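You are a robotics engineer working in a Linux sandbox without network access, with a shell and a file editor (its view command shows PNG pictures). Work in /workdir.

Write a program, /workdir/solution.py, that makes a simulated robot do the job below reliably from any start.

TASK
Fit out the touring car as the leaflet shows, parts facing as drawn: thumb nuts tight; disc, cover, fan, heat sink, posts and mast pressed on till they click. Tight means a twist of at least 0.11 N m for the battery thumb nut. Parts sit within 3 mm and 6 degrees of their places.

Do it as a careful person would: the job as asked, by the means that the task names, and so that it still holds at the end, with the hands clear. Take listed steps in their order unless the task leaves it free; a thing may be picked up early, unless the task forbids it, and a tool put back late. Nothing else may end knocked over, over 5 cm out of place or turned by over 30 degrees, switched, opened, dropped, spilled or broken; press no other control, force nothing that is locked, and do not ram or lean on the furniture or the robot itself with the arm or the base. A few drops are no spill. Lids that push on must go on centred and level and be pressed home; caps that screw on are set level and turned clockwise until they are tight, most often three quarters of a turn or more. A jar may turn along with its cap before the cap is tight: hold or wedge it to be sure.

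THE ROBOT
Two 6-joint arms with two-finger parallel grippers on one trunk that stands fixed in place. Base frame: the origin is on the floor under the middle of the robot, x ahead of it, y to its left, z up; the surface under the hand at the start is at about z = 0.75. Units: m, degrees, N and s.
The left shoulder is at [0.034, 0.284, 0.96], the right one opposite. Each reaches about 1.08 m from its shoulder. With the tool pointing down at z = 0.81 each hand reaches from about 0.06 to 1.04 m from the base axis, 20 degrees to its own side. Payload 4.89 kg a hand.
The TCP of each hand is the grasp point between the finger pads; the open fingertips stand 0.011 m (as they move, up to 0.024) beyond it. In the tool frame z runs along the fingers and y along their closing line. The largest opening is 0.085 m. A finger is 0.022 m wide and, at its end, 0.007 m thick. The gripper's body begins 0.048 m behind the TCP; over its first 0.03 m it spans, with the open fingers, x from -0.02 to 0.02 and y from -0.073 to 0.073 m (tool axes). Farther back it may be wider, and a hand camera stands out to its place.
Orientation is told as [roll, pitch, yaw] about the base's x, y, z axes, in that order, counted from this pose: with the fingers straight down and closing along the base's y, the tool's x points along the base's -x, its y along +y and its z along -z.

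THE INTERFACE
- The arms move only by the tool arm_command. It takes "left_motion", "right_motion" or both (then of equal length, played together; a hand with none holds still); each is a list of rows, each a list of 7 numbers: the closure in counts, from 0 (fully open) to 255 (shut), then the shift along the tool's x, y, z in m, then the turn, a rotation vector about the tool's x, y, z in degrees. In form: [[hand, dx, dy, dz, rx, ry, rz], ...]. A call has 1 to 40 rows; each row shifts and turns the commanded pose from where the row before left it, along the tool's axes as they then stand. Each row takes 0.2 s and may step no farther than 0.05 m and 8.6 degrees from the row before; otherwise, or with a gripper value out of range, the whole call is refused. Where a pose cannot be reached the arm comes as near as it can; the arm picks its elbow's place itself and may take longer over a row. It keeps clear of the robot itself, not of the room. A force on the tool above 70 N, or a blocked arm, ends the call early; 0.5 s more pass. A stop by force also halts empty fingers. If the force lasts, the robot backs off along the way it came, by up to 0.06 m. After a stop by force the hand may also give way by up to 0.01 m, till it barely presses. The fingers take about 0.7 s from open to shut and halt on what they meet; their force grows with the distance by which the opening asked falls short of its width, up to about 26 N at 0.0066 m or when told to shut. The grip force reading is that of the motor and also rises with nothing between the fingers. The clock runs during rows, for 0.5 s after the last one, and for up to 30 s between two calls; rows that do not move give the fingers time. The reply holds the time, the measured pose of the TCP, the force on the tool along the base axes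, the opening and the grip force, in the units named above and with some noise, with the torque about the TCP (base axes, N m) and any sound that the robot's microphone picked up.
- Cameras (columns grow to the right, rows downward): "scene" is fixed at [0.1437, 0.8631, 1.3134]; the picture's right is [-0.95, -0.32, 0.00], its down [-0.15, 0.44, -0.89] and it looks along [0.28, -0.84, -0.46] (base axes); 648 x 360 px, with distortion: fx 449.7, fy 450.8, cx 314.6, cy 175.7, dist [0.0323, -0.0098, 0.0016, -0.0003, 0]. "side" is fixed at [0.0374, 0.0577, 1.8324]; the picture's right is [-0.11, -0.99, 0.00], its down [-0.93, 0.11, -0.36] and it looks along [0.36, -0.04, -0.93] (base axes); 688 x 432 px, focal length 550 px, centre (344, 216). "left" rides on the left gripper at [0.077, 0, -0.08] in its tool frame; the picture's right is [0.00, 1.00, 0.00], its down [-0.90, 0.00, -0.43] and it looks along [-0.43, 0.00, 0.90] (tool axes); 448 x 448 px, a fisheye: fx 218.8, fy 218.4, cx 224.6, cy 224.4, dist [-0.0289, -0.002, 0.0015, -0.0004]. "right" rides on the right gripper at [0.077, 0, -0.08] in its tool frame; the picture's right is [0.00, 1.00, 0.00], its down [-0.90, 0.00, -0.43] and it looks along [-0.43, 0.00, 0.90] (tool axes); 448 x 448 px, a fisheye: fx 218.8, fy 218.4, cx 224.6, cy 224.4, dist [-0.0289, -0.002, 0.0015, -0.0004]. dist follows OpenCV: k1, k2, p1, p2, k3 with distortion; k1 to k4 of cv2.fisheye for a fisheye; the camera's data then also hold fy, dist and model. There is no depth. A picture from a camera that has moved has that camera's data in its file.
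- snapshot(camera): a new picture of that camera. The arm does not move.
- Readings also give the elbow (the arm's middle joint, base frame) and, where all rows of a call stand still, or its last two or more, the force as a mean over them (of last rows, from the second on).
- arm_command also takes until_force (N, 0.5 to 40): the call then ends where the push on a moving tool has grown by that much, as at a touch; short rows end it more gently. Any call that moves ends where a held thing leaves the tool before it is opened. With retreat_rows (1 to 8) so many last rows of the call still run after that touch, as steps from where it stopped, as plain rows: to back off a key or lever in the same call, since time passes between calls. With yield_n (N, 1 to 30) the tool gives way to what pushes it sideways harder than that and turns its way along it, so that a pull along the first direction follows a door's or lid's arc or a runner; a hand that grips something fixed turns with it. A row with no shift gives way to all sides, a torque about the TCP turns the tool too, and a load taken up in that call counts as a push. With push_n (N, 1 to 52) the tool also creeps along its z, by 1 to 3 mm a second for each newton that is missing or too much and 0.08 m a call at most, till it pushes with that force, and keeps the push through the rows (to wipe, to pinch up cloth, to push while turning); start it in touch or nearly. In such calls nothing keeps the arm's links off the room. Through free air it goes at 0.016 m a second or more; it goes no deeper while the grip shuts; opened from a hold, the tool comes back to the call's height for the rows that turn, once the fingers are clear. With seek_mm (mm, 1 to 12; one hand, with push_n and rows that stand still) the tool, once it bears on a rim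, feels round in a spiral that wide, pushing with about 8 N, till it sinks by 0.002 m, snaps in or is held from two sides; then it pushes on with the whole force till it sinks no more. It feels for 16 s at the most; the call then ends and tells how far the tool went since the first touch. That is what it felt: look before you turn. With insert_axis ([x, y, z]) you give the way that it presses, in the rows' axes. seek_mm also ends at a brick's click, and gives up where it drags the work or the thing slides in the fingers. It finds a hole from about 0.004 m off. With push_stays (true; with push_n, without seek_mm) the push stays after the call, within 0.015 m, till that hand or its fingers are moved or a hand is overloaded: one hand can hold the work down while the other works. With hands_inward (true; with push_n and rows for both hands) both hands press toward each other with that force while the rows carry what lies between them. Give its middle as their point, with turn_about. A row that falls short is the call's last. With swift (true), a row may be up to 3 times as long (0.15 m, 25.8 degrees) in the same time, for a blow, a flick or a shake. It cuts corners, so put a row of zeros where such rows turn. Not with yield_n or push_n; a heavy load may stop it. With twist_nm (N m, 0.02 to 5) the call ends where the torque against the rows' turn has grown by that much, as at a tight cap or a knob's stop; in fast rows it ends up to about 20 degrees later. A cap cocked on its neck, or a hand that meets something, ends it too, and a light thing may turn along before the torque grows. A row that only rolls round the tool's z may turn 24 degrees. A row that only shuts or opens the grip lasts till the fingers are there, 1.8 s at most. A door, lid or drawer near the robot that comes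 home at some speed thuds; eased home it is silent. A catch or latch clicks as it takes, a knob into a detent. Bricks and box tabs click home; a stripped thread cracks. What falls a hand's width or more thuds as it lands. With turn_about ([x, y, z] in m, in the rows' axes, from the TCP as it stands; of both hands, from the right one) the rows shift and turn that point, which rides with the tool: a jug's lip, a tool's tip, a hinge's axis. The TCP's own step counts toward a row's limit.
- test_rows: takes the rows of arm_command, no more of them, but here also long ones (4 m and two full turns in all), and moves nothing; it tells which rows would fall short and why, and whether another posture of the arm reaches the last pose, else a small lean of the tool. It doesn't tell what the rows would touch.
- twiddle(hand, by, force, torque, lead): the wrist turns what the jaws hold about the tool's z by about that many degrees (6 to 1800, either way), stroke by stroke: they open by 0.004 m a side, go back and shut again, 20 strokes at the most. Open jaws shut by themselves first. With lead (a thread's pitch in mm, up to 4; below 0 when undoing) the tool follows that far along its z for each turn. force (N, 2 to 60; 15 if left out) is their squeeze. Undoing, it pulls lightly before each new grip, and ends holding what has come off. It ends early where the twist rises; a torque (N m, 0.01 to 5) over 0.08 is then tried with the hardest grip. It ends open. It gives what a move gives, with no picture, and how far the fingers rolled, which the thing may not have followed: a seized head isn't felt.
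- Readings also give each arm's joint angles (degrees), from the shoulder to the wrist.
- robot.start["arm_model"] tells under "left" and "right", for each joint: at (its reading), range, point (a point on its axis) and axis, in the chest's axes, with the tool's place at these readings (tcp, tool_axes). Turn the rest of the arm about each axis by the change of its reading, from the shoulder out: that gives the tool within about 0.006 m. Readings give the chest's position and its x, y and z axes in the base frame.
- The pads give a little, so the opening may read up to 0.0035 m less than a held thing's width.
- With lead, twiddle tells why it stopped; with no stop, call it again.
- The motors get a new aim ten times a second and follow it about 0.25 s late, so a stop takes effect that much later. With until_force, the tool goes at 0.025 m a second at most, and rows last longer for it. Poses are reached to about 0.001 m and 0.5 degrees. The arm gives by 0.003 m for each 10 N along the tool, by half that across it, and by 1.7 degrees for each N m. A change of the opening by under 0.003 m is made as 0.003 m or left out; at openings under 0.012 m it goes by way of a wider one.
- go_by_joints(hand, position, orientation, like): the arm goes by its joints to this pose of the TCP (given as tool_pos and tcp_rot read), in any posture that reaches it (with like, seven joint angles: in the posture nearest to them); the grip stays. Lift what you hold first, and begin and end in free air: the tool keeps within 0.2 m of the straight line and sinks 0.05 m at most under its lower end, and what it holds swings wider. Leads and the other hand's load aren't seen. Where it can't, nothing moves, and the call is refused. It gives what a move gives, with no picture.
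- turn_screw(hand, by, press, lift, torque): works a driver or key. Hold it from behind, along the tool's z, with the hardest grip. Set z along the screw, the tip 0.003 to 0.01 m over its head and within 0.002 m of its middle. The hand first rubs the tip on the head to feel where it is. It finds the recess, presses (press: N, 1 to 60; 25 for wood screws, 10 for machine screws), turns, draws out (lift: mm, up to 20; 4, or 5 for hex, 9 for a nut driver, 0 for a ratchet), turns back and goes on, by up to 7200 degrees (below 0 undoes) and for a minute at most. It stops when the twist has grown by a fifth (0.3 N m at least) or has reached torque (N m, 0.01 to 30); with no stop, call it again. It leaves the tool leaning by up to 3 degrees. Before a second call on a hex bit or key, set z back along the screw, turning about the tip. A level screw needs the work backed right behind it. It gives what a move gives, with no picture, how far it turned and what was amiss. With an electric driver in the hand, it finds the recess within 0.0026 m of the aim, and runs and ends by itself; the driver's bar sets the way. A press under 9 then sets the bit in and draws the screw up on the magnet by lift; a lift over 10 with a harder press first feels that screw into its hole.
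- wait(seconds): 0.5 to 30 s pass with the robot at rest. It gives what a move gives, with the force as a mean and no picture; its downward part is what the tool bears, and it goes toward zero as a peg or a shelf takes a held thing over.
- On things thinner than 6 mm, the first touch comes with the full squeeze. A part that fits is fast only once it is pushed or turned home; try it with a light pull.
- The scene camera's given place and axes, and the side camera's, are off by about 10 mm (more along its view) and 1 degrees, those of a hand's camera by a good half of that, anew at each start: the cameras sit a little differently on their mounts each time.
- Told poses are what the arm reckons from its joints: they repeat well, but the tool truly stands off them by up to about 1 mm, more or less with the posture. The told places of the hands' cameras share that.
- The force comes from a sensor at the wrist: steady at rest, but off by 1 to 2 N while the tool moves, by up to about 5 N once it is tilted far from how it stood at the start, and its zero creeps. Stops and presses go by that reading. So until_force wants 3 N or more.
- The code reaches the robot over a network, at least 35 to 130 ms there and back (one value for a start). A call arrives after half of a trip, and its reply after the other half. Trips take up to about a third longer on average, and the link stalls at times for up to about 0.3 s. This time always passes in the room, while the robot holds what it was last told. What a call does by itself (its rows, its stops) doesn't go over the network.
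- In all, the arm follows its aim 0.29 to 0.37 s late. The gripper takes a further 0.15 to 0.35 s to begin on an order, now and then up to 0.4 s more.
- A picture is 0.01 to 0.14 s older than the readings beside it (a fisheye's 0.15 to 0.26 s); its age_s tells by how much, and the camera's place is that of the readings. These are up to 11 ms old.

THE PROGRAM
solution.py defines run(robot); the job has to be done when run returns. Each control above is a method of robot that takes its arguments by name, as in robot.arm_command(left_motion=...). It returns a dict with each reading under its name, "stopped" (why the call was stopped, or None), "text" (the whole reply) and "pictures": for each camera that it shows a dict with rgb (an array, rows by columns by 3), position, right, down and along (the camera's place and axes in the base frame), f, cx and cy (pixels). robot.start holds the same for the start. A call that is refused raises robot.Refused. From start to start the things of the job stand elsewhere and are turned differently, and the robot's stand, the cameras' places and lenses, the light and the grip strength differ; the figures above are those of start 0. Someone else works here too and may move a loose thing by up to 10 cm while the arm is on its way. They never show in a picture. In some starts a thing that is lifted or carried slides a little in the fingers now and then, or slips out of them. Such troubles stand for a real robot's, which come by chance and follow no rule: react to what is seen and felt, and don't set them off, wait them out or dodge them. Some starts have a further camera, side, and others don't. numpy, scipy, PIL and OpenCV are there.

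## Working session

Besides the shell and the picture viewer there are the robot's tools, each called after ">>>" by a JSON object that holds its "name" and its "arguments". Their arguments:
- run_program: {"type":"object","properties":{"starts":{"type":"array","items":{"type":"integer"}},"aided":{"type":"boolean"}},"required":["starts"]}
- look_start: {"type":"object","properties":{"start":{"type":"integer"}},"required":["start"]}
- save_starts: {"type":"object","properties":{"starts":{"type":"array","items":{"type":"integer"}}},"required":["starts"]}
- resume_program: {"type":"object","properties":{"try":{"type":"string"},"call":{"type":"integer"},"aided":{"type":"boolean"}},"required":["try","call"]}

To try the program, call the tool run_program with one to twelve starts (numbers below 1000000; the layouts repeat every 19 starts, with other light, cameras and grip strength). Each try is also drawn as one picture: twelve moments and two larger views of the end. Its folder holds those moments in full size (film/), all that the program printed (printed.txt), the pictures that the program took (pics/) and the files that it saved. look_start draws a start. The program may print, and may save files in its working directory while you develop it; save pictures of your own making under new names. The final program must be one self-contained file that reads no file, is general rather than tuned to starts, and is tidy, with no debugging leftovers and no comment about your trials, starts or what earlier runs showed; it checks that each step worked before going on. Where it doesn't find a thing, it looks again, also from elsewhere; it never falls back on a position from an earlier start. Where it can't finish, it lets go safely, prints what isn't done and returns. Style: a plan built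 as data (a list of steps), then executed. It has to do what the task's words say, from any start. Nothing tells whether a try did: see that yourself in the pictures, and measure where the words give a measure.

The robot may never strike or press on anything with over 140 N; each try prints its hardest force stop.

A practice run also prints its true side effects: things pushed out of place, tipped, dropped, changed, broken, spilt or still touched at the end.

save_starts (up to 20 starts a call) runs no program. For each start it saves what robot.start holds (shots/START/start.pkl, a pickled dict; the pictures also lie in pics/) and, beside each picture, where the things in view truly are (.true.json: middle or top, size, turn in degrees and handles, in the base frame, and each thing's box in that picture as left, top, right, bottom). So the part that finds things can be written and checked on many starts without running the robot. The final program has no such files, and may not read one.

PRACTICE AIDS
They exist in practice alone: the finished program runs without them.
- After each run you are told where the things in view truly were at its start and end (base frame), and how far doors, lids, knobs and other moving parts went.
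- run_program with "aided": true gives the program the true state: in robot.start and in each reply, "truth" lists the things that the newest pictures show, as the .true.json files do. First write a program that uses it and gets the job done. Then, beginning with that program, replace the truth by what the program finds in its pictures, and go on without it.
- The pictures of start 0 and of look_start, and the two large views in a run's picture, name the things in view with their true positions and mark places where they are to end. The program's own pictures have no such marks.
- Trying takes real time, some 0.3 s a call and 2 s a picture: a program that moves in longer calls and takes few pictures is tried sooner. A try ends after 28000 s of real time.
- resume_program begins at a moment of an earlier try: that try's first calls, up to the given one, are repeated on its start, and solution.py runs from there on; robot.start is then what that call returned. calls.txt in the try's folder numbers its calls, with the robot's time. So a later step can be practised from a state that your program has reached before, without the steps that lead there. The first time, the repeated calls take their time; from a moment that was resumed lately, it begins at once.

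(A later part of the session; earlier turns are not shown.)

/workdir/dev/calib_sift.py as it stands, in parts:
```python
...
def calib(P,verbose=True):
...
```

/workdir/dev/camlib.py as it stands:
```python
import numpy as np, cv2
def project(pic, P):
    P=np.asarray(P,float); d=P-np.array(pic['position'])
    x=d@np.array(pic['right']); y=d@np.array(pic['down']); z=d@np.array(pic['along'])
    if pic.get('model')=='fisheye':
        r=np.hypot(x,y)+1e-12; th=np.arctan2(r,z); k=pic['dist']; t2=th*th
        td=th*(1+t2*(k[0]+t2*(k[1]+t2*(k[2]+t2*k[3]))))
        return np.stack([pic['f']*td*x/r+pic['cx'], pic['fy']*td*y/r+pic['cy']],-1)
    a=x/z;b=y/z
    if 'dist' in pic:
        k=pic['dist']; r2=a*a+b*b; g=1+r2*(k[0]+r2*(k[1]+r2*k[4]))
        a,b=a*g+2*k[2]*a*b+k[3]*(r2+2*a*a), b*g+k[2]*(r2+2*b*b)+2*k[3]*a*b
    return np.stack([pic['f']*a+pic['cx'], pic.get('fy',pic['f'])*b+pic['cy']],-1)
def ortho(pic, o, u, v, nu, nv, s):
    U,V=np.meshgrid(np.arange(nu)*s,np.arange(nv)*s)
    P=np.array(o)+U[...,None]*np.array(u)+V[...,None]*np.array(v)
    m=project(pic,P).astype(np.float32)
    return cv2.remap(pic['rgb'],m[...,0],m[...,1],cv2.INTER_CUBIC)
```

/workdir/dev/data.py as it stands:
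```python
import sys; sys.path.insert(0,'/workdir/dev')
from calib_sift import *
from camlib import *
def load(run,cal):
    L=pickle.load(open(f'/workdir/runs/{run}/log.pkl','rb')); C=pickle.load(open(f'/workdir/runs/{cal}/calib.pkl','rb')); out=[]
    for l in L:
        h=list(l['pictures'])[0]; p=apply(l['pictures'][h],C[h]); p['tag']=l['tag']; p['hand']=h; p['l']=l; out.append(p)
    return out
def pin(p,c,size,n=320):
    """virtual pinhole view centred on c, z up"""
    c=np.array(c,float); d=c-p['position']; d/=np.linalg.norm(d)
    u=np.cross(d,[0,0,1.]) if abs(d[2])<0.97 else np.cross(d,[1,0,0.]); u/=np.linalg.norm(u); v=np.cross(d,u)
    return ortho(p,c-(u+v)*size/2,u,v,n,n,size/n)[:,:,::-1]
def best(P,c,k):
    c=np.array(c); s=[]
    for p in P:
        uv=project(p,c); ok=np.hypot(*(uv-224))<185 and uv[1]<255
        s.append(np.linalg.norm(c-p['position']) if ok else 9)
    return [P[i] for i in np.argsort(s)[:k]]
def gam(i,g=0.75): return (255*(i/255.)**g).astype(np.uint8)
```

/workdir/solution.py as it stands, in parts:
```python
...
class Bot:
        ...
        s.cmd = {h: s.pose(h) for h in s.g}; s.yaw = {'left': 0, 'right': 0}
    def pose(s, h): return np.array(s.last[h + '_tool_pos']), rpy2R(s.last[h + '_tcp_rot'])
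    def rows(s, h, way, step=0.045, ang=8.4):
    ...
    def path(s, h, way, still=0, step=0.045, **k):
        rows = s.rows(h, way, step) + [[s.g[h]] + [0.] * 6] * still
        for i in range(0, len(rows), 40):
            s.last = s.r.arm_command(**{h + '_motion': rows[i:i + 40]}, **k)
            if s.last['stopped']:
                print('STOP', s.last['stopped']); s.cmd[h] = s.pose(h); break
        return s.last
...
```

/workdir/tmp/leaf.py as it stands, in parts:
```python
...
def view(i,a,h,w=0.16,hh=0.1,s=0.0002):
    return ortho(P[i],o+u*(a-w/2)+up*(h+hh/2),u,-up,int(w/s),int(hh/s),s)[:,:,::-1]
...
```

View /workdir/tmp/a.png

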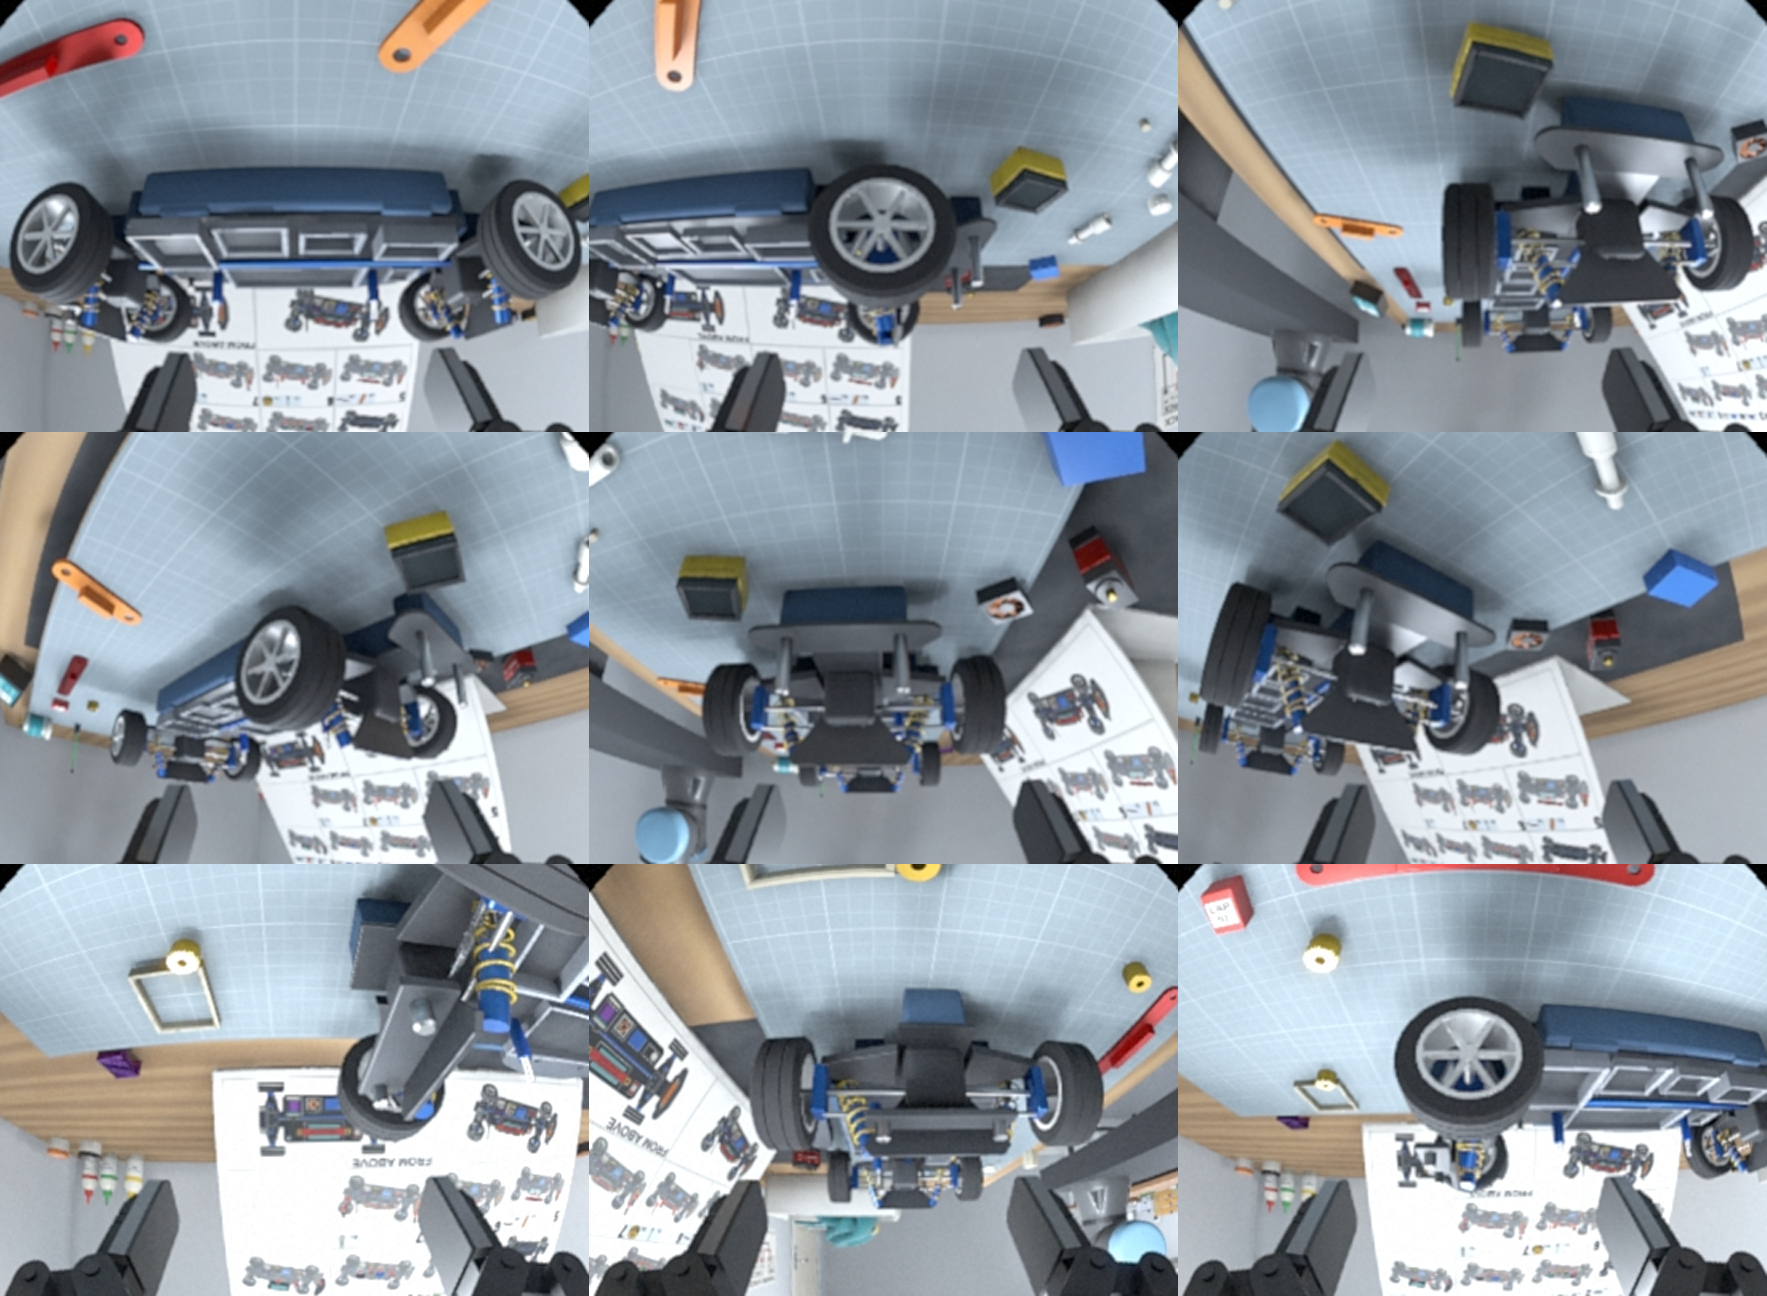

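View /workdir/tmp/b.png

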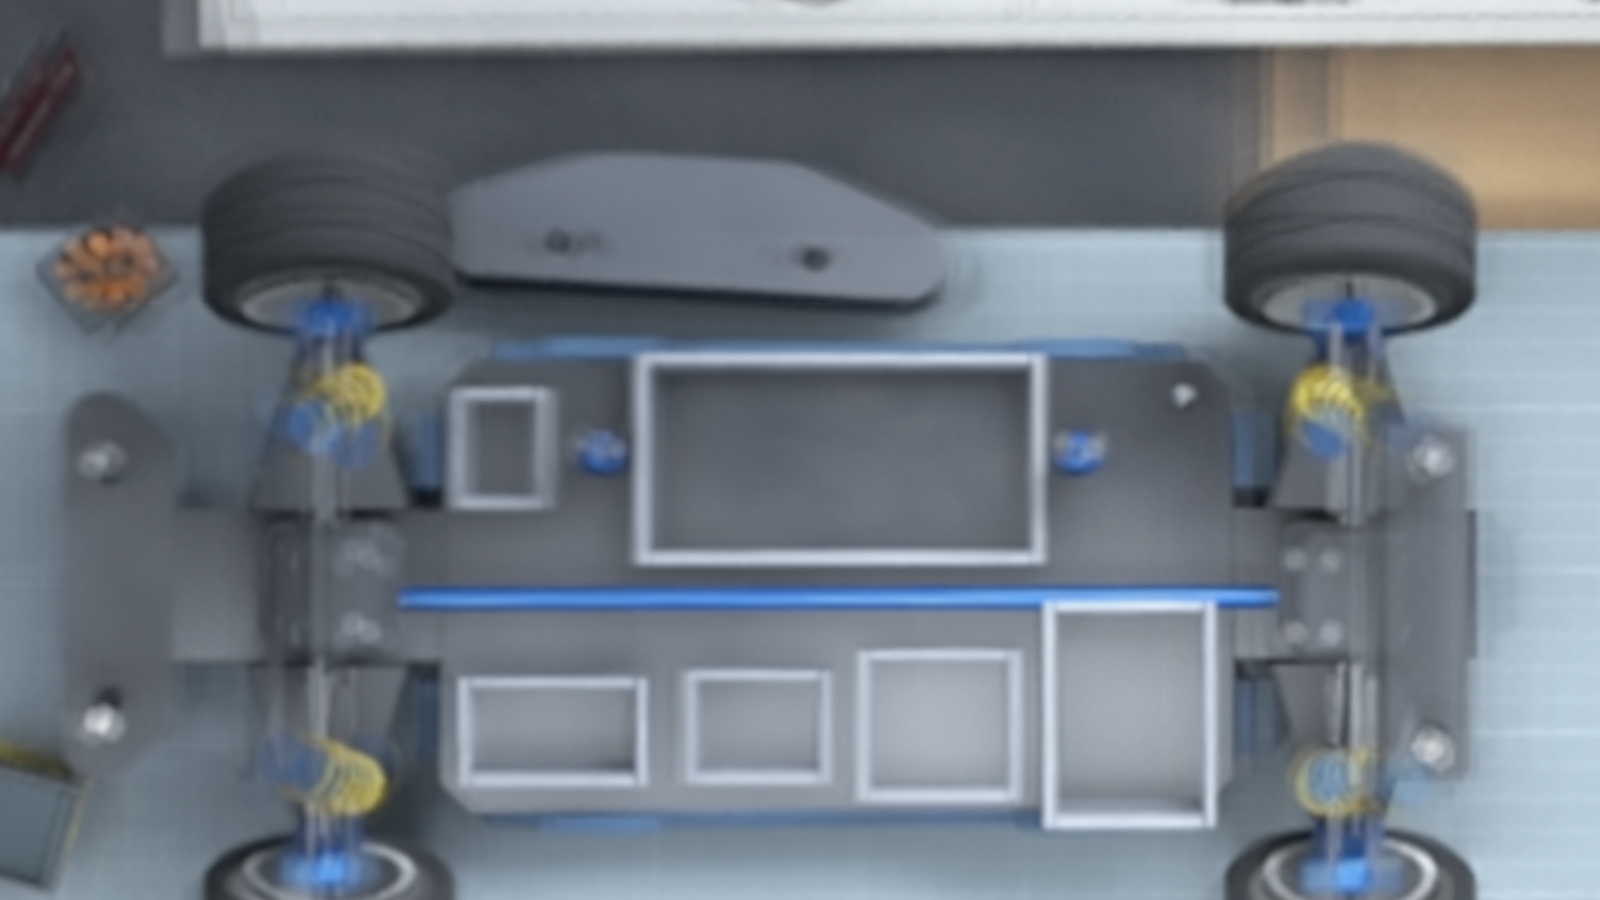

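```bash
cd /workdir
mkdir -p src; cat > src/10_geometry.py <<'EOF'
"""Fit out the touring car as its leaflet shows.

Every part, the car and the hand are modelled as unions of convex prisms. The hand cameras find
the models in the room, a planner picks grips that clear the surroundings, and each part is
seated by touch and then checked by eye. Lengths are in millimetres, angles in degrees and poses
are 4 x 4 matrices.
"""
from dataclasses import dataclass, field
from functools import cached_property, lru_cache
from itertools import product

import cv2
import numpy as np
from scipy.spatial.transform import Rotation

cv2.setNumThreads(1)

# ---------------------------------------------------------------------------------------------
# Poses and solids
# ---------------------------------------------------------------------------------------------

X, Y, Z = np.eye(3)
SAME = np.eye(4)


def pose_of(rotation, position):
    pose = np.eye(4)
    pose[:3, :3], pose[:3, 3] = rotation, position
    return pose


def shift(x=0.0, y=0.0, z=0.0):
    return pose_of(np.eye(3), (x, y, z))


def turn(axis, degrees=1.0):
    return pose_of(cv2.Rodrigues(np.radians(degrees) * np.asarray(axis, float))[0], 0)


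def inverse(pose):
    return pose_of(pose[:3, :3].T, -pose[:3, 3] @ pose[:3, :3])


def moved(pose, points):
    return points @ pose[:3, :3].T + pose[:3, 3]


def placed(pose, position):
    return pose_of(pose[:3, :3], position)


def rotation_vector(pose):
    return Rotation.from_matrix(pose[:3, :3]).as_rotvec(degrees=True)


def angle_between(a, b):
    cosine = ((a[:3, :3] * b[:3, :3]).sum() - 1) / 2
    return float(np.degrees(np.arccos(np.clip(cosine, -1, 1))))


def length(vectors):
    return np.sqrt(np.square(vectors).sum(-1))


def unit(vectors):
    return vectors / (length(vectors)[..., None] + 1e-12)


def spread(count):
    """The middles of so many equal pieces of the range from 0 to 1."""
    count = max(1, int(round(count)))
    return (np.arange(count) + 0.5) / count


@dataclass
class Prism:
    """A convex, anticlockwise outline drawn out along the z axis of a frame."""
    paint: str
    outline: np.ndarray
    span: tuple
    frame: np.ndarray

    @cached_property
    def corners(self):
        rings = [np.c_[self.outline, np.full(len(self.outline), z)] for z in self.span]
        return moved(self.frame, np.array(rings))

    @cached_property
    def normals(self):
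        sides = unit(np.roll(self.outline, -1, 0) - self.outline)
        local = np.vstack([np.c_[sides[:, 1], -sides[:, 0], 0 * sides[:, 0]], -Z, Z])
        return local @ self.frame[:3, :3].T

    @cached_property
    def offsets(self):
        low, high = self.corners
        return (self.normals * np.vstack([low, low[0], high[0]])).sum(1)

    def edges(self):
        """Each edge as its two ends and the normals of its two faces."""
        (low, high), normals, count = self.corners, self.normals, len(self.outline)
        for i in range(count):
            yield low[i], high[i], normals[i], normals[(i - 1) % count]
            yield low[i], low[(i + 1) % count], normals[i], normals[-2]
            yield high[i], high[(i + 1) % count], normals[i], normals[-1]

    def skin(self, step):
        """Points on the faces about a step apart, as rows of place, normal and area."""
        (low, high), rows = self.corners, []
        rise = high[0] - low[0]
        for a, b, normal in zip(low, np.roll(low, -1, 0), self.normals):
            shares = list(product(spread(length(b - a) / step), spread(length(rise) / step)))
            area = length(b - a) * length(rise) / len(shares)
            rows += [[*(a + u * (b - a) + v * rise), *normal, area] for u, v in shares]
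        least, size = self.outline.min(0), np.ptp(self.outline, axis=0)
        grid = least + size * np.array(list(product(*map(spread, size / step))))
        area = size.prod() / len(grid)
        for z, normal in zip(self.span, self.normals[-2:]):
            points = moved(self.frame, np.c_[grid, np.full(len(grid), z)])
            inside = (points @ self.normals[:-2].T <= self.offsets[:-2] + 1e-6).all(1)
            rows += [[*point, *normal, area] for point in points[inside]]
        return np.array(rows)


def extent(size):
    """A pair of bounds as it stands, or a size centred on zero."""
    return tuple(sorted(size)) if np.ndim(size) else (-size / 2, size / 2)


def slab(paint, outline, z, frame=SAME):
    return Prism(paint, np.array(outline, float), extent(z), frame)


def box(paint, x, y, z, frame=SAME):
    (x0, x1), (y0, y1) = extent(x), extent(y)
    return slab(paint, [(x0, y0), (x1, y0), (x1, y1), (x0, y1)], z, frame)


def arc(x, y, radius, start, end, count):
    angles = np.radians(start + (end - start) * spread(count))
    radius *= 1 + np.radians((end - start) / count) ** 2 / 12
    return list(np.c_[x + radius * np.cos(angles), y + radius * np.sin(angles)])


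def rod(paint, diameter, z, frame=SAME):
    return slab(paint, arc(0, 0, diameter / 2, 0, 360, 12 if diameter < 10 else 20), z, frame)


class Solid:
    """A union of prisms, with what is needed to draw it, fit it and keep clear of it."""

    def __init__(self, prisms, step=1.5):
        self.prisms, self.step = prisms, step
        self.normals = np.vstack([p.normals for p in prisms])
        self.offsets = np.concatenate([p.offsets for p in prisms])
        self.sizes = np.array([len(p.offsets) for p in prisms])
        self.paints = np.array([p.paint for p in prisms])
        corners = [p.corners.reshape(-1, 3) for p in prisms]
        self.middles = np.array([c.mean(0) for c in corners])
        self.radii = np.array([length(c - c.mean(0)).max() for c in corners])
        self.corners = np.vstack(corners)
        self.radius = length(self.corners).max()

    def clearance(self, points):
        """How far the points are outside the solid, at least; below zero inside."""
        gaps = points @ self.normals.T - self.offsets
        return np.maximum.reduceat(gaps, np.cumsum(self.sizes) - self.sizes, -1).min(-1)

    def cast(self, origin, rays):
        """Where unit rays from one origin first meet the solid: distance, prism and normal."""
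        count = len(rays)
        axis, towards = unit(rays.sum(0)), self.middles - origin
        cone = np.arccos(np.clip((rays @ axis).min(initial=1), -1, 1))
        widths = np.arcsin(np.minimum(self.radii / length(towards), 1))
        near = np.arccos(np.clip(unit(towards) @ axis, -1, 1)) < cone + widths
        near |= length(towards) < self.radii
        if not count or not near.any():
            return np.full(count, np.inf), np.zeros(count, int), np.zeros((count, 3))
        faces, sizes = np.repeat(near, self.sizes), self.sizes[near]
        normals, starts = self.normals[faces], np.cumsum(sizes) - sizes
        slopes = (normals @ rays.T + 1e-9).astype(np.float32)
        depths = (self.offsets[faces] - normals @ origin).astype(np.float32)[:, None] / slopes
        entries = np.where(slopes < 0, depths, -np.inf)
        enter = np.maximum.reduceat(entries, starts)
        leave = np.minimum.reduceat(np.where(slopes > 0, depths, np.inf), starts)
        enter[(enter > leave) | (enter < 0)] = np.inf
        distance = enter.min(0)
        return distance, np.flatnonzero(near)[enter.argmin(0)], normals[(entries == distance).argmax(0)]

    @cached_property
    def edges(self):
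        """Points on the edges, as rows of place, direction and the normals of both faces."""
        rows = np.array([[*(a + share * (b - a)), *unit(b - a), *first, *second]
                         for prism in self.prisms for a, b, first, second in prism.edges()
                         if length(b - a) > 0.6 for share in spread(length(b - a) / self.step)])
        return rows[self.outermost(rows[:, :3], -0.3)]

    def outermost(self, points, least):
        pieces = np.array_split(points, 1 + len(points) // 1000)
        return np.concatenate([self.clearance(piece) > least for piece in pieces])

    @lru_cache(maxsize=None)
    def skin(self, step):
        """The outer surface, as rows of place, normal and area, and the paint of each row."""
        pieces = [prism.skin(step) for prism in self.prisms]
        rows, paints = np.vstack(pieces), np.repeat(self.paints, [len(p) for p in pieces])
        outer = self.outermost(rows[:, :3] + 0.02 * rows[:, 3:6], 0) & (rows[:, 6] > 0.05 * step ** 2)
        return rows[outer], paints[outer]


EOF
cat > src/30_vision.py <<'EOF'
# ---------------------------------------------------------------------------------------------
# Pictures and edge fitting
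# ---------------------------------------------------------------------------------------------

CAMERA_MOUNT = pose_of([[0, -0.9026, -0.4305], [1, 0, 0], [0, -0.4305, 0.9026]], (76.9, 0, -78.8))
FIELD_OF_VIEW = 0.985


class View:
    """A picture from a hand's fisheye camera, with the pose and opening of that hand."""

    def __init__(self, picture, side, position, opening, mount):
        axes = np.stack([picture["right"], picture["down"], picture["along"]], 1)
        self.tool = pose_of(Rotation.from_matrix(axes @ CAMERA_MOUNT[:3, :3].T).as_matrix(), position)
        self.side, self.opening, self.mount = side, opening, mount
        self.rgb = np.ascontiguousarray(picture["rgb"])
        self.focal = np.array([picture["f"], picture["fy"]])
        self.centre = np.array([picture["cx"], picture["cy"]])
        self.bend = np.asarray(picture["dist"], float)

    @property
    def camera(self):
        return self.tool @ self.mount

    @property
    def eye(self):
        return self.camera[:3, 3]

    def stretch(self, angle):
        square, k = angle * angle, self.bend
        return 1 + square * (k[0] + square * (k[1] + square * (k[2] + square * k[3])))

    def project(self, points):
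        local = moved(inverse(self.camera), points)
        radius = length(local[..., :2]) + 1e-9
        angle = np.minimum(np.arctan2(radius, local[..., 2]), 1.5)
        return self.centre + self.focal * local[..., :2] * (angle * self.stretch(angle) / radius)[..., None]

    def rays(self, pixels):
        flat = (pixels - self.centre) / self.focal
        angle = radius = length(flat) + 1e-9
        for _ in range(4):
            angle = radius / self.stretch(angle)
        return np.c_[flat * (np.sin(angle) / radius)[:, None], np.cos(angle)] @ self.camera[:3, :3].T

    def slopes(self, points):
        """How far each point's pixel moves for a millimetre along x, y and z: (..., 3, 2)."""
        points = points[..., None, :]
        return (self.project(points + 0.1 * np.eye(3)) - self.project(points - 0.1 * np.eye(3))) / 0.2

    def covers(self, pixels, margin=0.0):
        return length((pixels - self.centre) / self.focal) < FIELD_OF_VIEW - margin

    def hidden(self, points, screens):
        """Which points lie behind one of the screens, given as solids with their poses."""
        rays, depths = unit(points - self.eye), length(points - self.eye)
        hidden = np.zeros(len(points), bool)
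        for solid, pose in screens:
            hidden |= solid.cast(moved(inverse(pose), self.eye), rays @ pose[:3, :3])[0] < depths - 1
        return hidden

    def sample(self, pixels, image=None):
        flat = pixels.astype(np.float32).reshape(len(pixels), -1, 2)
        image = self.rgb.astype(np.float32) if image is None else image
        values = cv2.remap(image, flat, None, cv2.INTER_LINEAR, borderMode=cv2.BORDER_REPLICATE)
        return values.reshape(pixels.shape[:-1] + image.shape[2:])


class Contour:
    """The edges of a solid that a view should show, and the picture's contrast across them."""

    STEP = 0.5

    def __init__(self, view, solid, pose, screens=(), reach=5.0):
        eye, rows = moved(inverse(pose), view.eye), solid.edges
        sight = unit(rows[:, :3] - eye)
        first, second = (sight * rows[:, 6:9]).sum(1) < 0, (sight * rows[:, 9:]).sum(1) < 0
        sharp = (rows[:, 6:9] * rows[:, 9:]).sum(1) < 0.8
        drawn = (first != second) | (sharp & first)
        drawn &= view.covers(view.project(moved(pose, rows[:, :3])), 0.03)
        rows, sight = rows[drawn], sight[drawn]

        depth = length(rows[:, :3] - eye)
        across = np.cross(sight, rows[:, 3:6])
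        probes = [solid.cast(eye, unit(sight + sign * 0.002 * unit(across))) for sign in (1, -1)]
        (left, left_prism, left_normal), (right, right_prism, right_normal) = probes
        paints = [np.where(np.isfinite(left), solid.paints[left_prism], ""),
                  np.where(np.isfinite(right), solid.paints[right_prism], "")]
        plain = paints[0] == paints[1]
        flush = plain & ((left_normal * right_normal).sum(1) > 0.8)
        keep = (np.abs(np.minimum(left, right) - depth) < 1 + 0.012 * depth) & ~flush
        keep &= length(across) > 0.3
        keep[keep] = ~view.hidden(moved(pose, rows[keep, :3]), screens)

        self.view, self.local, self.plain = view, rows[keep, :3], plain[keep]
        self.paints = paints[0][keep], paints[1][keep]
        self.points = moved(pose, self.local)
        self.pixels, slopes = view.project(self.points), view.slopes(self.points)
        along = np.einsum("nk,nkj->nj", rows[keep, 3:6] @ pose[:3, :3].T, slopes)
        self.share = np.minimum(length(along) * solid.step / 3, 1) * np.where(self.plain, 0.4, 1)
        self.along = unit(along)
        self.normal = self.along[:, ::-1] * (1, -1)
        self.pull = np.einsum("nkj,nj->nk", slopes, self.normal)
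        self.find_steps(reach)

    def find_steps(self, reach):
        """Look along each edge's normal for steps in colour: their offsets and strengths."""
        offsets = np.arange(-reach - 2 * self.STEP, reach + 2.1 * self.STEP, self.STEP)
        if not len(self.pixels):
            self.offsets = self.strengths = np.zeros((0, len(offsets) - 4))
            return
        lines = self.pixels[:, None] + offsets[:, None] * self.normal[:, None]
        colours = self.view.sample(lines[:, None] + np.array([-1.2, 0, 1.2])[:, None, None]
                                   * self.along[:, None, None]).mean(1)
        contrast = length(colours[:, 2:] - colours[:, :-2])
        before, peak, after = contrast[:, :-2], contrast[:, 1:-1], contrast[:, 2:]
        bend = np.minimum(before + after - 2 * peak, -1e-6)
        self.offsets = offsets[2:-2] + self.STEP * np.clip((before - after) / (2 * bend), -0.5, 0.5)
        relative = peak / (6 + 0.06 * colours[:, 2:-2].mean(2))
        self.strengths = np.where((peak >= before) & (peak > after), relative ** 2 / (1 + relative ** 2), 0)
        self.strengths *= np.sqrt(peak / (peak.max(1, keepdims=True) + 1e-6))

    def match(self, travel, spread_px):
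        """The offset of the likeliest step from each edge once that has travelled, and its weight."""
        misses = self.offsets - travel[:, None]
        weights = self.strengths * np.exp(-0.5 * np.square(misses / spread_px))
        rows, best = np.arange(len(misses)), weights.argmax(1)
        return misses[rows, best], weights[rows, best] * self.share

    def support(self):
        """How much of the contour lies on steps in the picture, and how much there is of it."""
        return self.match(np.zeros(len(self.pixels)), 0.8)[1].sum(), self.share.sum()


def solve_steps(contours, jacobians, stiffness, pull, spreads):
    """The change of some unknowns that lays contours on the steps, against a linear prior."""
    change = np.zeros(len(stiffness))
    for spread_px in spreads:
        matrix, vector = stiffness.copy(), pull - stiffness @ change
        for contour, jacobian in zip(contours, jacobians):
            misses, weights = contour.match(jacobian @ change, spread_px)
            weighted = jacobian.T * weights / (0.4 + 0.3 * spread_px) ** 2
            matrix += weighted @ jacobian
            vector += weighted @ misses
        change = change + np.linalg.solve(matrix + 1e-3 * np.eye(len(change)), vector)
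    return change, matrix


def twist_jacobian(contour, frame):
    """Pixels across each edge for a shift (mm) along and a turn (degrees) about a frame's axes."""
    pull, arms = contour.pull @ frame[:3, :3], moved(inverse(frame), contour.points)
    return np.c_[pull, np.radians(np.cross(arms, pull))]


def twisted(pose, twist):
    return pose @ shift(*twist[:3]) @ turn(twist[3:])


def twist_between(a, b):
    relative = inverse(a) @ b
    return np.r_[relative[:3, 3], rotation_vector(relative)]


def refine(solid, pose, views, screens, spreads=(3.0, 1.5, 0.8), doubt=(10,) * 3 + (30,) * 3, axes=None):
    """Fit a pose to the edges in the views; doubt bounds its change along the axes of a frame."""
    axes = placed(pose if axes is None else axes, pose[:3, 3])
    stiffness, frame, held = np.diag(1 / np.square(doubt)), axes, inverse(axes) @ pose
    for spread_px in spreads:
        contours = [Contour(view, solid, frame @ held, screens(view), 2 * spread_px + 1) for view in views]
        change, _ = solve_steps(contours, [twist_jacobian(c, frame) for c in contours], stiffness,
                                stiffness @ twist_between(frame, axes), spread_px * np.array([1, 0.8, 0.7, 0.7]))
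        frame = twisted(frame, change)
    return frame @ held


EOF
cat > build.py <<'EOF'
import glob,sys
src=''.join(open(f).read() for f in sorted(glob.glob('/workdir/src/*.py'))).rstrip()+'\n'
open('/workdir/dev/lib.py','w').write(src)
if len(sys.argv)>1:
    extra='' if sys.argv[1]=='final' else '\n\n'+''.join(open(f).read() for f in sys.argv[1:])
    open('/workdir/solution.py','w').write(src+extra)
EOF
python3 build.py
cat > dev/tools.py <<'EOF'
import sys,os; sys.path.insert(0,'/workdir/dev')
os.environ['OPENBLAS_NUM_THREADS']='1'
from lib import *
import pickle, time
np.set_printoptions(suppress=True,linewidth=170,precision=2)
def load(run,cal):
    L=pickle.load(open(f'/workdir/runs/{run}/log.pkl','rb')); C=pickle.load(open(f'/workdir/runs/{cal}/calib.pkl','rb')); out=[]
    for l in L:
        h=list(l['pictures'])[0]; x=C[h]
        v=View(l['pictures'][h],h,1000*np.array(l[h+'_tool_pos']),1000*l[h+'_width'],CAMERA_MOUNT@shift(*(1000*x[:3]))@turn(np.degrees(x[3:])))
        v.tag=l['tag']; out.append(v)
    return out
def nearest(V,c,k):
    c=np.array(c,float); s=[]
    for v in V:
        uv=v.project(c); ok=length(uv-224)<190 and (uv[1]<250 or (uv[1]<320 and abs(uv[0]-224)<40 and v.opening>80))
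        s.append(length(c-v.eye) if ok else 9e9)
    return [V[i] for i in np.argsort(s)[:k] if s[i]<9e9]
def gam(i,g=0.75): return (255*(i/255.)**g).astype(np.uint8)
def overlay(v,items,c,size,n=300,screens=(),dots=True):
    c=np.array(c,float); uv=v.project(c); half=max(8,int(size/2/length(c-v.eye)*219)); k=n/(2*half)
    o=np.round(uv)-half
    M=np.array([[k,0,-k*o[0]],[0,k,-k*o[1]]]); im=gam(cv2.warpAffine(v.rgb[:,:,::-1].copy(),M,(n,n),flags=cv2.INTER_CUBIC))
    for solid,pose in items:
        ct=Contour(v,solid,pose,screens)
        m,w=ct.match(np.zeros(len(ct.pixels)),0.8)
        for p,ww,sh in zip(ct.pixels,w,ct.share):
            q=(p-o)*k
            if dots: cv2.circle(im,(int(q[0]*8),int(q[1]*8)),7,(0,255,0) if ww>0.35*sh else (0,0,255),-1,cv2.LINE_AA,3)
    return im
def sheet(rows,f):
    w=max(len(r) for r in rows)
    cv2.imwrite(f,np.vstack([np.hstack(list(r)+[r[0]*0]*(w-len(r))) for r in rows]))
def fit_params(make,params,insts,free=None,spreads=(3,2,1.2,0.8,0.8),sd=3.0,doubt=(10,10,10,30,30,30),per_view=0.0,screens=lambda v:(),step=1.0):
    """insts: list of [pose, views]; fits poses and shared dims"""
    names=list(free if free is not None else params); p0=dict(params); P=dict(params)
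    for sp in spreads:
        S=Solid(make(**P),step); D=[]
        base=np.vstack([np.array([[*a,*b] for a,b,_,_ in pr.edges()]) for pr in S.prisms])
        for nme in names:
            S2=make(**{**P,nme:P[nme]+0.01}); D.append((np.vstack([np.array([[*a,*b] for a,b,_,_ in pr.edges()]) for pr in S2])-base)/0.01)
        D=np.array(D).reshape(len(names),len(base),6); nv=sum(len(vs) for _,vs in insts) if per_view else 0
        n=len(names)+6*len(insts)+2*nv; cs=[];Js=[];iv=0
        ab=base[:,3:]-base[:,:3]; ll=(ab*ab).sum(1)+1e-9
        for i,(pose,vs) in enumerate(insts):
            for v in vs:
                c=Contour(v,S,pose,screens(v),2*sp+1); J=np.zeros((len(c.pixels),n))
                J[:,len(names)+6*i:len(names)+6*i+6]=twist_jacobian(c,pose)
                if len(c.pixels):
                    t=np.clip((c.local@ab.T-(base[:,:3]*ab).sum(1))/ll,0,1)
                    d2=(c.local**2).sum(1)[:,None]-2*(c.local@base[:,:3].T+t*(c.local@ab.T))+(base[:,:3]**2).sum(1)+2*t*(base[:,:3]*ab).sum(1)+t*t*ll
                    e=d2.argmin(1); tt=t[np.arange(len(e)),e][:,None]
                    dP=D[:,e,:3]*(1-tt)+D[:,e,3:]*tt
                    J[:,:len(names)]=(dP*(c.pull@pose[:3,:3])).sum(2).T
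                    if per_view: J[:,n-2*nv+2*iv:n-2*nv+2*iv+2]=c.normal
                iv+=1; cs.append(c);Js.append(J)
        st=np.diag(1/np.square(np.r_[[sd]*len(names),list(doubt)*len(insts),[per_view]*2*nv]))
        pull=np.zeros(n); pull[:len(names)]=[(p0[k]-P[k])/sd**2 for k in names]
        ch,M=solve_steps(cs,Js,st,pull,sp*np.array([1,.8,.7,.7]))
        for j,k in enumerate(names): P[k]+=ch[j]
        for i,I in enumerate(insts): I[0]=twisted(I[0],ch[len(names)+6*i:len(names)+6*i+6])
    s=np.sqrt(np.diag(np.linalg.inv(M)))
    print(' '.join(f'{k}={P[k]:.2f}'+('?' if s[j]>0.25 else '') for j,k in enumerate(names)))
    return P,Solid(make(**P),step)
def show_pose(T): return f'{T[:3,3]} rot {Rotation.from_matrix(T[:3,:3]).as_euler("xyz",degrees=True)}'
EOF
cat > tmp/fit1.py <<'EOF'
from tools import *
V=load('007_start0','006_start0')+load('006_start0','006_start0')
V=[v for v in V if v.tag!='finger']
def T(x,y,z,yaw): return shift(x,y,z)@turn(Z,yaw)
AY=turn(X,-90)
def cover(a,b,h): return [box('blue',a,b,h)]
def esc(a,b,h,m,a2,b2,a3,b3): return [box('yellow',a,b,(-h/2,m)),box('black',a2,b2,(m,h/2)),box('slate',a3,b3,(h/2,h/2+.05))]
def fan(a,h,d,d2): return [box('black',a,a,h),rod('orange',d,(h/2,h/2+.05)),rod('black',d2,(h/2,h/2+.1))]
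def lap(a,b,h,la,lb): return [box('red',a,b,h),box('white',la,lb,(h/2,h/2+.05))]
def nut(d,h,d2): return [rod('brass',d,h),rod('hole',d2,(-h/2-.05,h/2+.05))]
def disc(d,h,d2,m): return [rod('white',d,(m,h/2)),rod('white',d2,(-h/2,m))]
def plate(L,w,t,ra,rb,h,s,d): return [slab('orange',arc(0,L/2-w/2,w/2,0,180,8)+arc(0,w/2-L/2,w/2,180,360,8),(-h/2,t-h/2)),box('orange',ra,rb,(t-h/2,h/2))]+[rod('hole',d,(t-h/2,t-h/2+.05),shift(0,k*s/2)) for k in (1,-1)]
def servo(a,b,z1,z2,z3,sx,d,z4,d2): return [box('black',a,b,(-20.5,z1)),box('red',a,b,(z1,z2)),box('black',a,b,(z2,z3)),rod('black',d,(z3,z4),shift(sx)),rod('brass',d2,(z4,20.5),shift(sx))]
def sink(a,b,h): return [box('purple',a,b,h)]
def motor(d,y0,y1,y2,y3,y4,d2,p0,p1,d3): return [rod('white',d2,(y0,y1),AY),rod('steel',d,(y1,y2),AY),rod('teal',d,(y2,y3),AY),rod('steel',d,(y3,y4),AY),rod('steel',3,(y4,p0),AY),rod('brass',d3,(p0,p1),AY)]
def post(d,z0,z1,d2,z2,z3,d3): return [rod('white',d,(-z0,z1)),rod('white',d2,(z1,z0)),rod('white',d3,(z2,z3))]
def battery(a,b,h,la,lb,w0,w1,wb): return [box('black',a,b,h),box('teal',la,lb,(h/2,h/2+.05)),box('white',(w0,w1),wb,(h/2,h/2+.1))]
def mast(d,z1,d2,z2,d3,z3): return [rod('black',d,(0,z1)),rod('green',d2,(z1,z2)),rod('black',d3,(z2,z3))]
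def rx(a,b,h): return [box('cream',a,b,h)]
jobs=dict(
cover=(cover,dict(a=37,b=29,h=13),[T(640,322,772.5,32)],55),
esc=(esc,dict(a=34,b=32,h=21,m=4,a2=31,b2=31,a3=26,b3=26),[T(476,236,776.5,165)],55),
fan=(fan,dict(a=25,h=11,d=23,d2=9),[T(634,210,771.5,129)],45),
lap=(lap,dict(a=17,b=24,h=12,la=14,lb=14),[T(386,-204,772,82)],40),
nut=(nut,dict(d=16,h=11,d2=5),[T(428,-170,771.5,0),T(558,-216,771.5,0)],30),
disc=(disc,dict(d=20,h=9,d2=19,m=2),[T(495,366,770.5,0)],35),
plate=(plate,dict(L=78,w=18,t=3,ra=6,rb=28,h=12,s=60,d=7),[T(370,78,772,65)],90),
strap=(plate,dict(L=138,w=18,t=3,ra=6,rb=58,h=12,s=120,d=6),[T(383,-100,772,0)],150),
servo=(servo,dict(a=40,b=20,z1=-11,z2=6,z3=13,sx=10,d=16,z4=15,d2=6),[T(689,243,770.5,148)],70),
sink=(sink,dict(a=37,b=26,h=16),[T(680,-313,758,4)],55),
motor=(motor,dict(d=36,y0=-30,y1=-23,y2=-14,y3=12,y4=21,d2=35,p0=25,p1=30,d3=12),[T(356,-333,784,85)],80),
post=(post,dict(d=13,z0=23,z1=-7,d2=7,z2=10,z3=12,d3=14),[T(449,379,773,-12)@turn(X,89)],60),
mast=(mast,dict(d=11,z1=14,d2=3.5,z2=66,d3=5,z3=72),[T(445,-335,766,0)],100),
)
if __name__=='__main__':
  rows=[]
  for n in sys.argv[1:]:
    make,par,poses,size=jobs[n]; insts=[[p,nearest(V,p[:3,3],7)] for p in poses]; print(n,end=' ')
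    for I in insts: I[0]=refine(Solid(make(**par)),I[0],I[1],lambda v:(),(5,3))
    P,S=fit_params(make,par,insts,per_view=0.4)
    for I in insts: print('   ',show_pose(I[0]))
    rows.append([overlay(v,[(S,insts[0][0])],moved(insts[0][0],S.corners.mean(0)),size,220) for v in insts[0][1]])
  sheet(rows,'tmp/a.png')
EOF
export PYTHONPATH=/workdir/dev; time python3 tmp/fit1.py cover esc fan lap nut disc plate
```

```text
Traceback (most recent call last):
  File "/workdir/tmp/fit1.py", line 1, in <module>
    from tools import *
  File "/workdir/dev/tools.py", line 3, in <module>
    from lib import *
  File "/workdir/dev/lib.py", line 12, in <module>
    import cv2
ModuleNotFoundError: No module named 'cv2'

real	0m0.050s
user	0m0.037s
sys	0m0.011s
```

View /workdir/tmp/a.png

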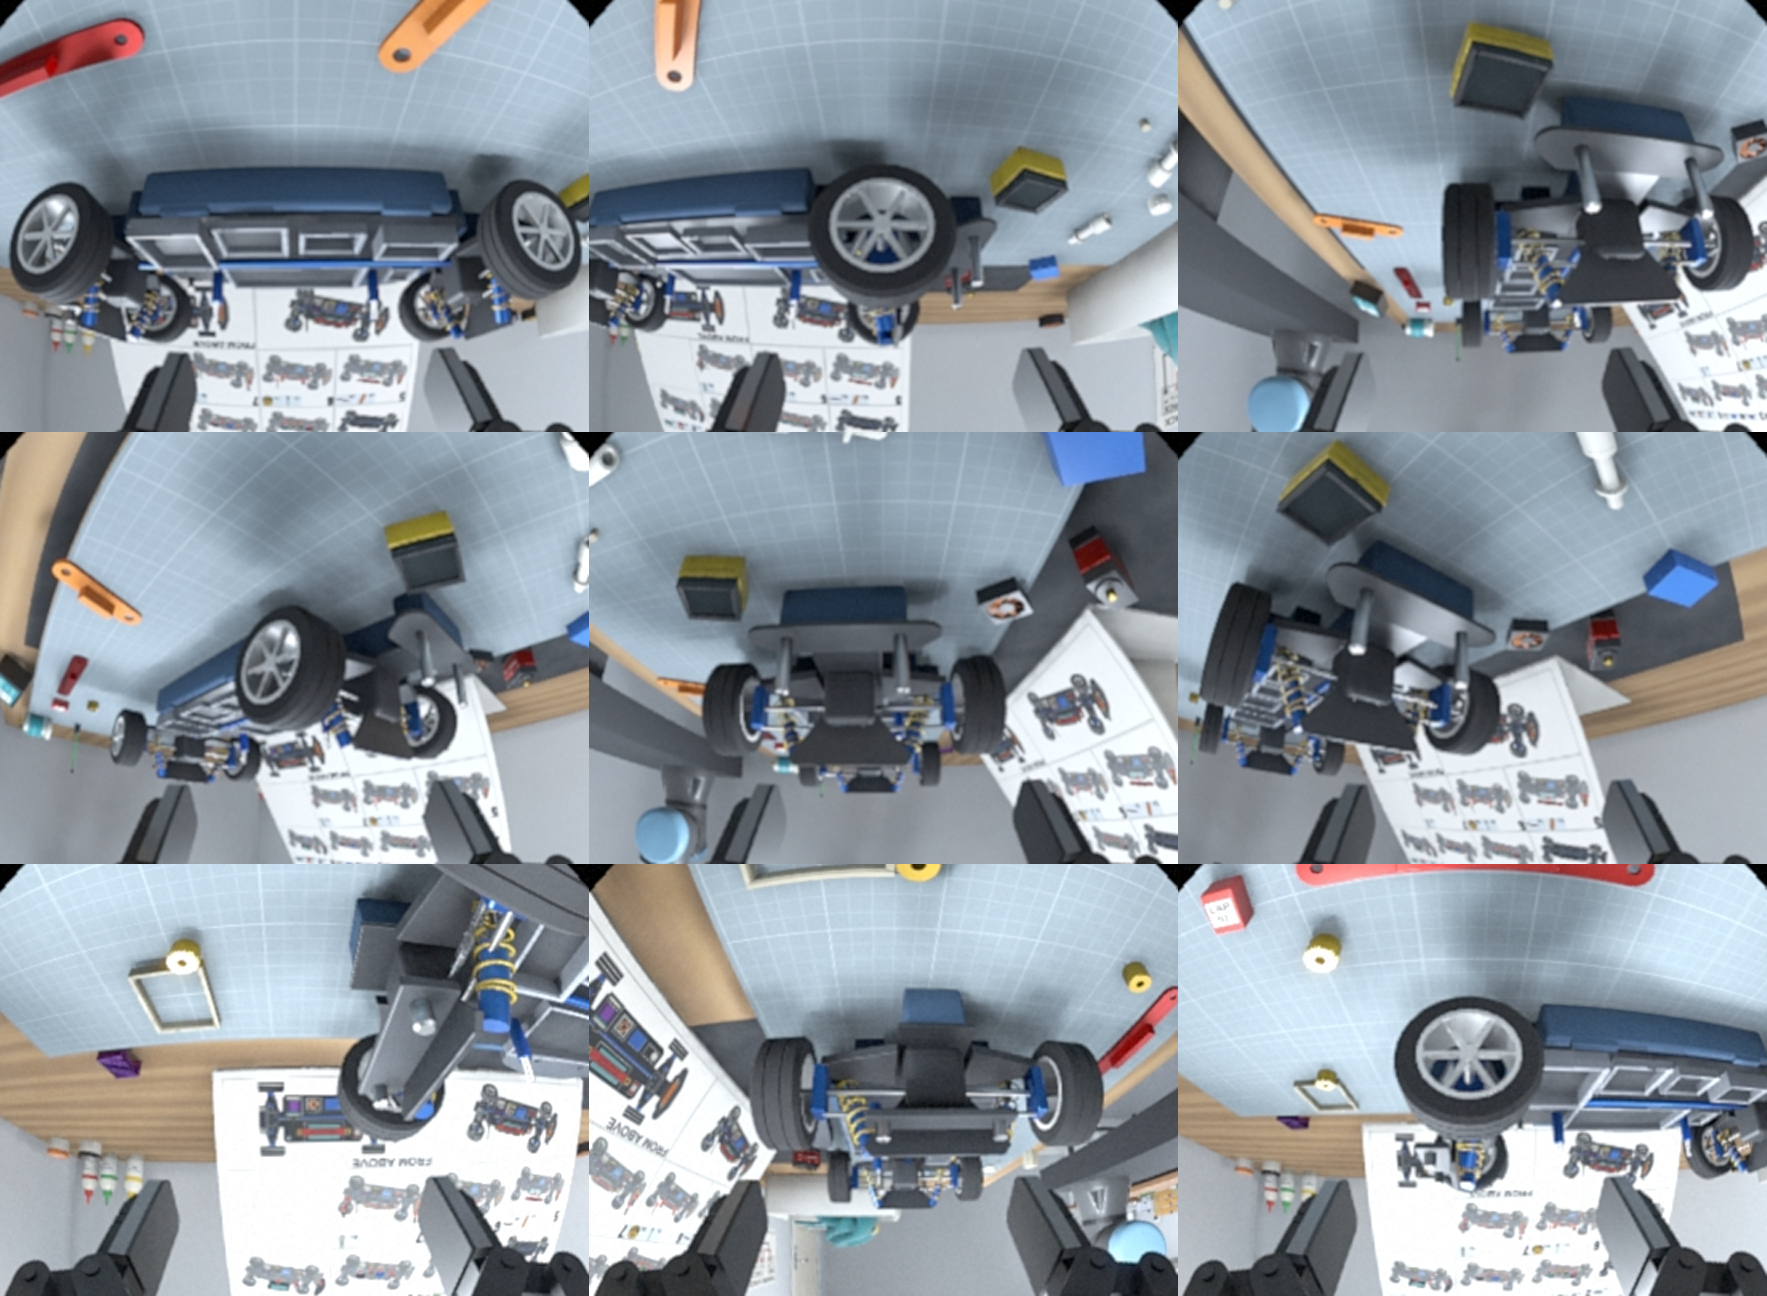

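```bash
cd /workdir; cat > py <<'EOF'
#!/bin/bash
cd /workdir; python3 build.py; OPENBLAS_NUM_THREADS=1 PYTHONPATH=$PYTHONPATH:/workdir/dev:/workdir/tmp exec python3 "$@"
EOF
chmod +x py; time ./py tmp/fit1.py cover esc fan lap nut disc plate
```

```text
cover a=36.39 b=28.60 h=12.68
    [640.3  322.07 772.49] rot [-0.04 -0.3  31.89]
esc a=32.95 b=30.61 h=20.59 m=4.31 a2=32.03 b2=30.25 a3=28.02 b3=30.20
    [476.66 235.38 775.46] rot [  0.12  -1.4  164.64]
fan a=24.89 h=10.20 d=21.98 d2=9.61
    [634.27 210.39 771.01] rot [ -0.46   0.79 129.48]
lap a=14.70 b=22.25 h=12.11 la=14.24 lb=14.00
    [ 385.86 -203.78  772.42] rot [-0.29 -0.19 81.78]
nut d=15.74 h=10.05 d2=4.89
    [ 427.04 -170.3   772.01] rot [ 0.24  0.78 -1.59]
    [ 557.9  -216.05  771.65] rot [-1.01  0.33  1.66]
disc d=19.62 h=8.26 d2=19.63 m=4.17
    [494.93 366.12 770.57] rot [ 1.05 -0.19  1.3 ]
plate L=77.04 w=18.02 t=2.65 ra=6.51 rb=26.77 h=11.23 s=59.38 d=7.18
    [370.13  78.06 772.33] rot [ 0.01 -0.09 64.95]
real	0m2.146s
user	0m1.850s
sys	0m0.221s
```

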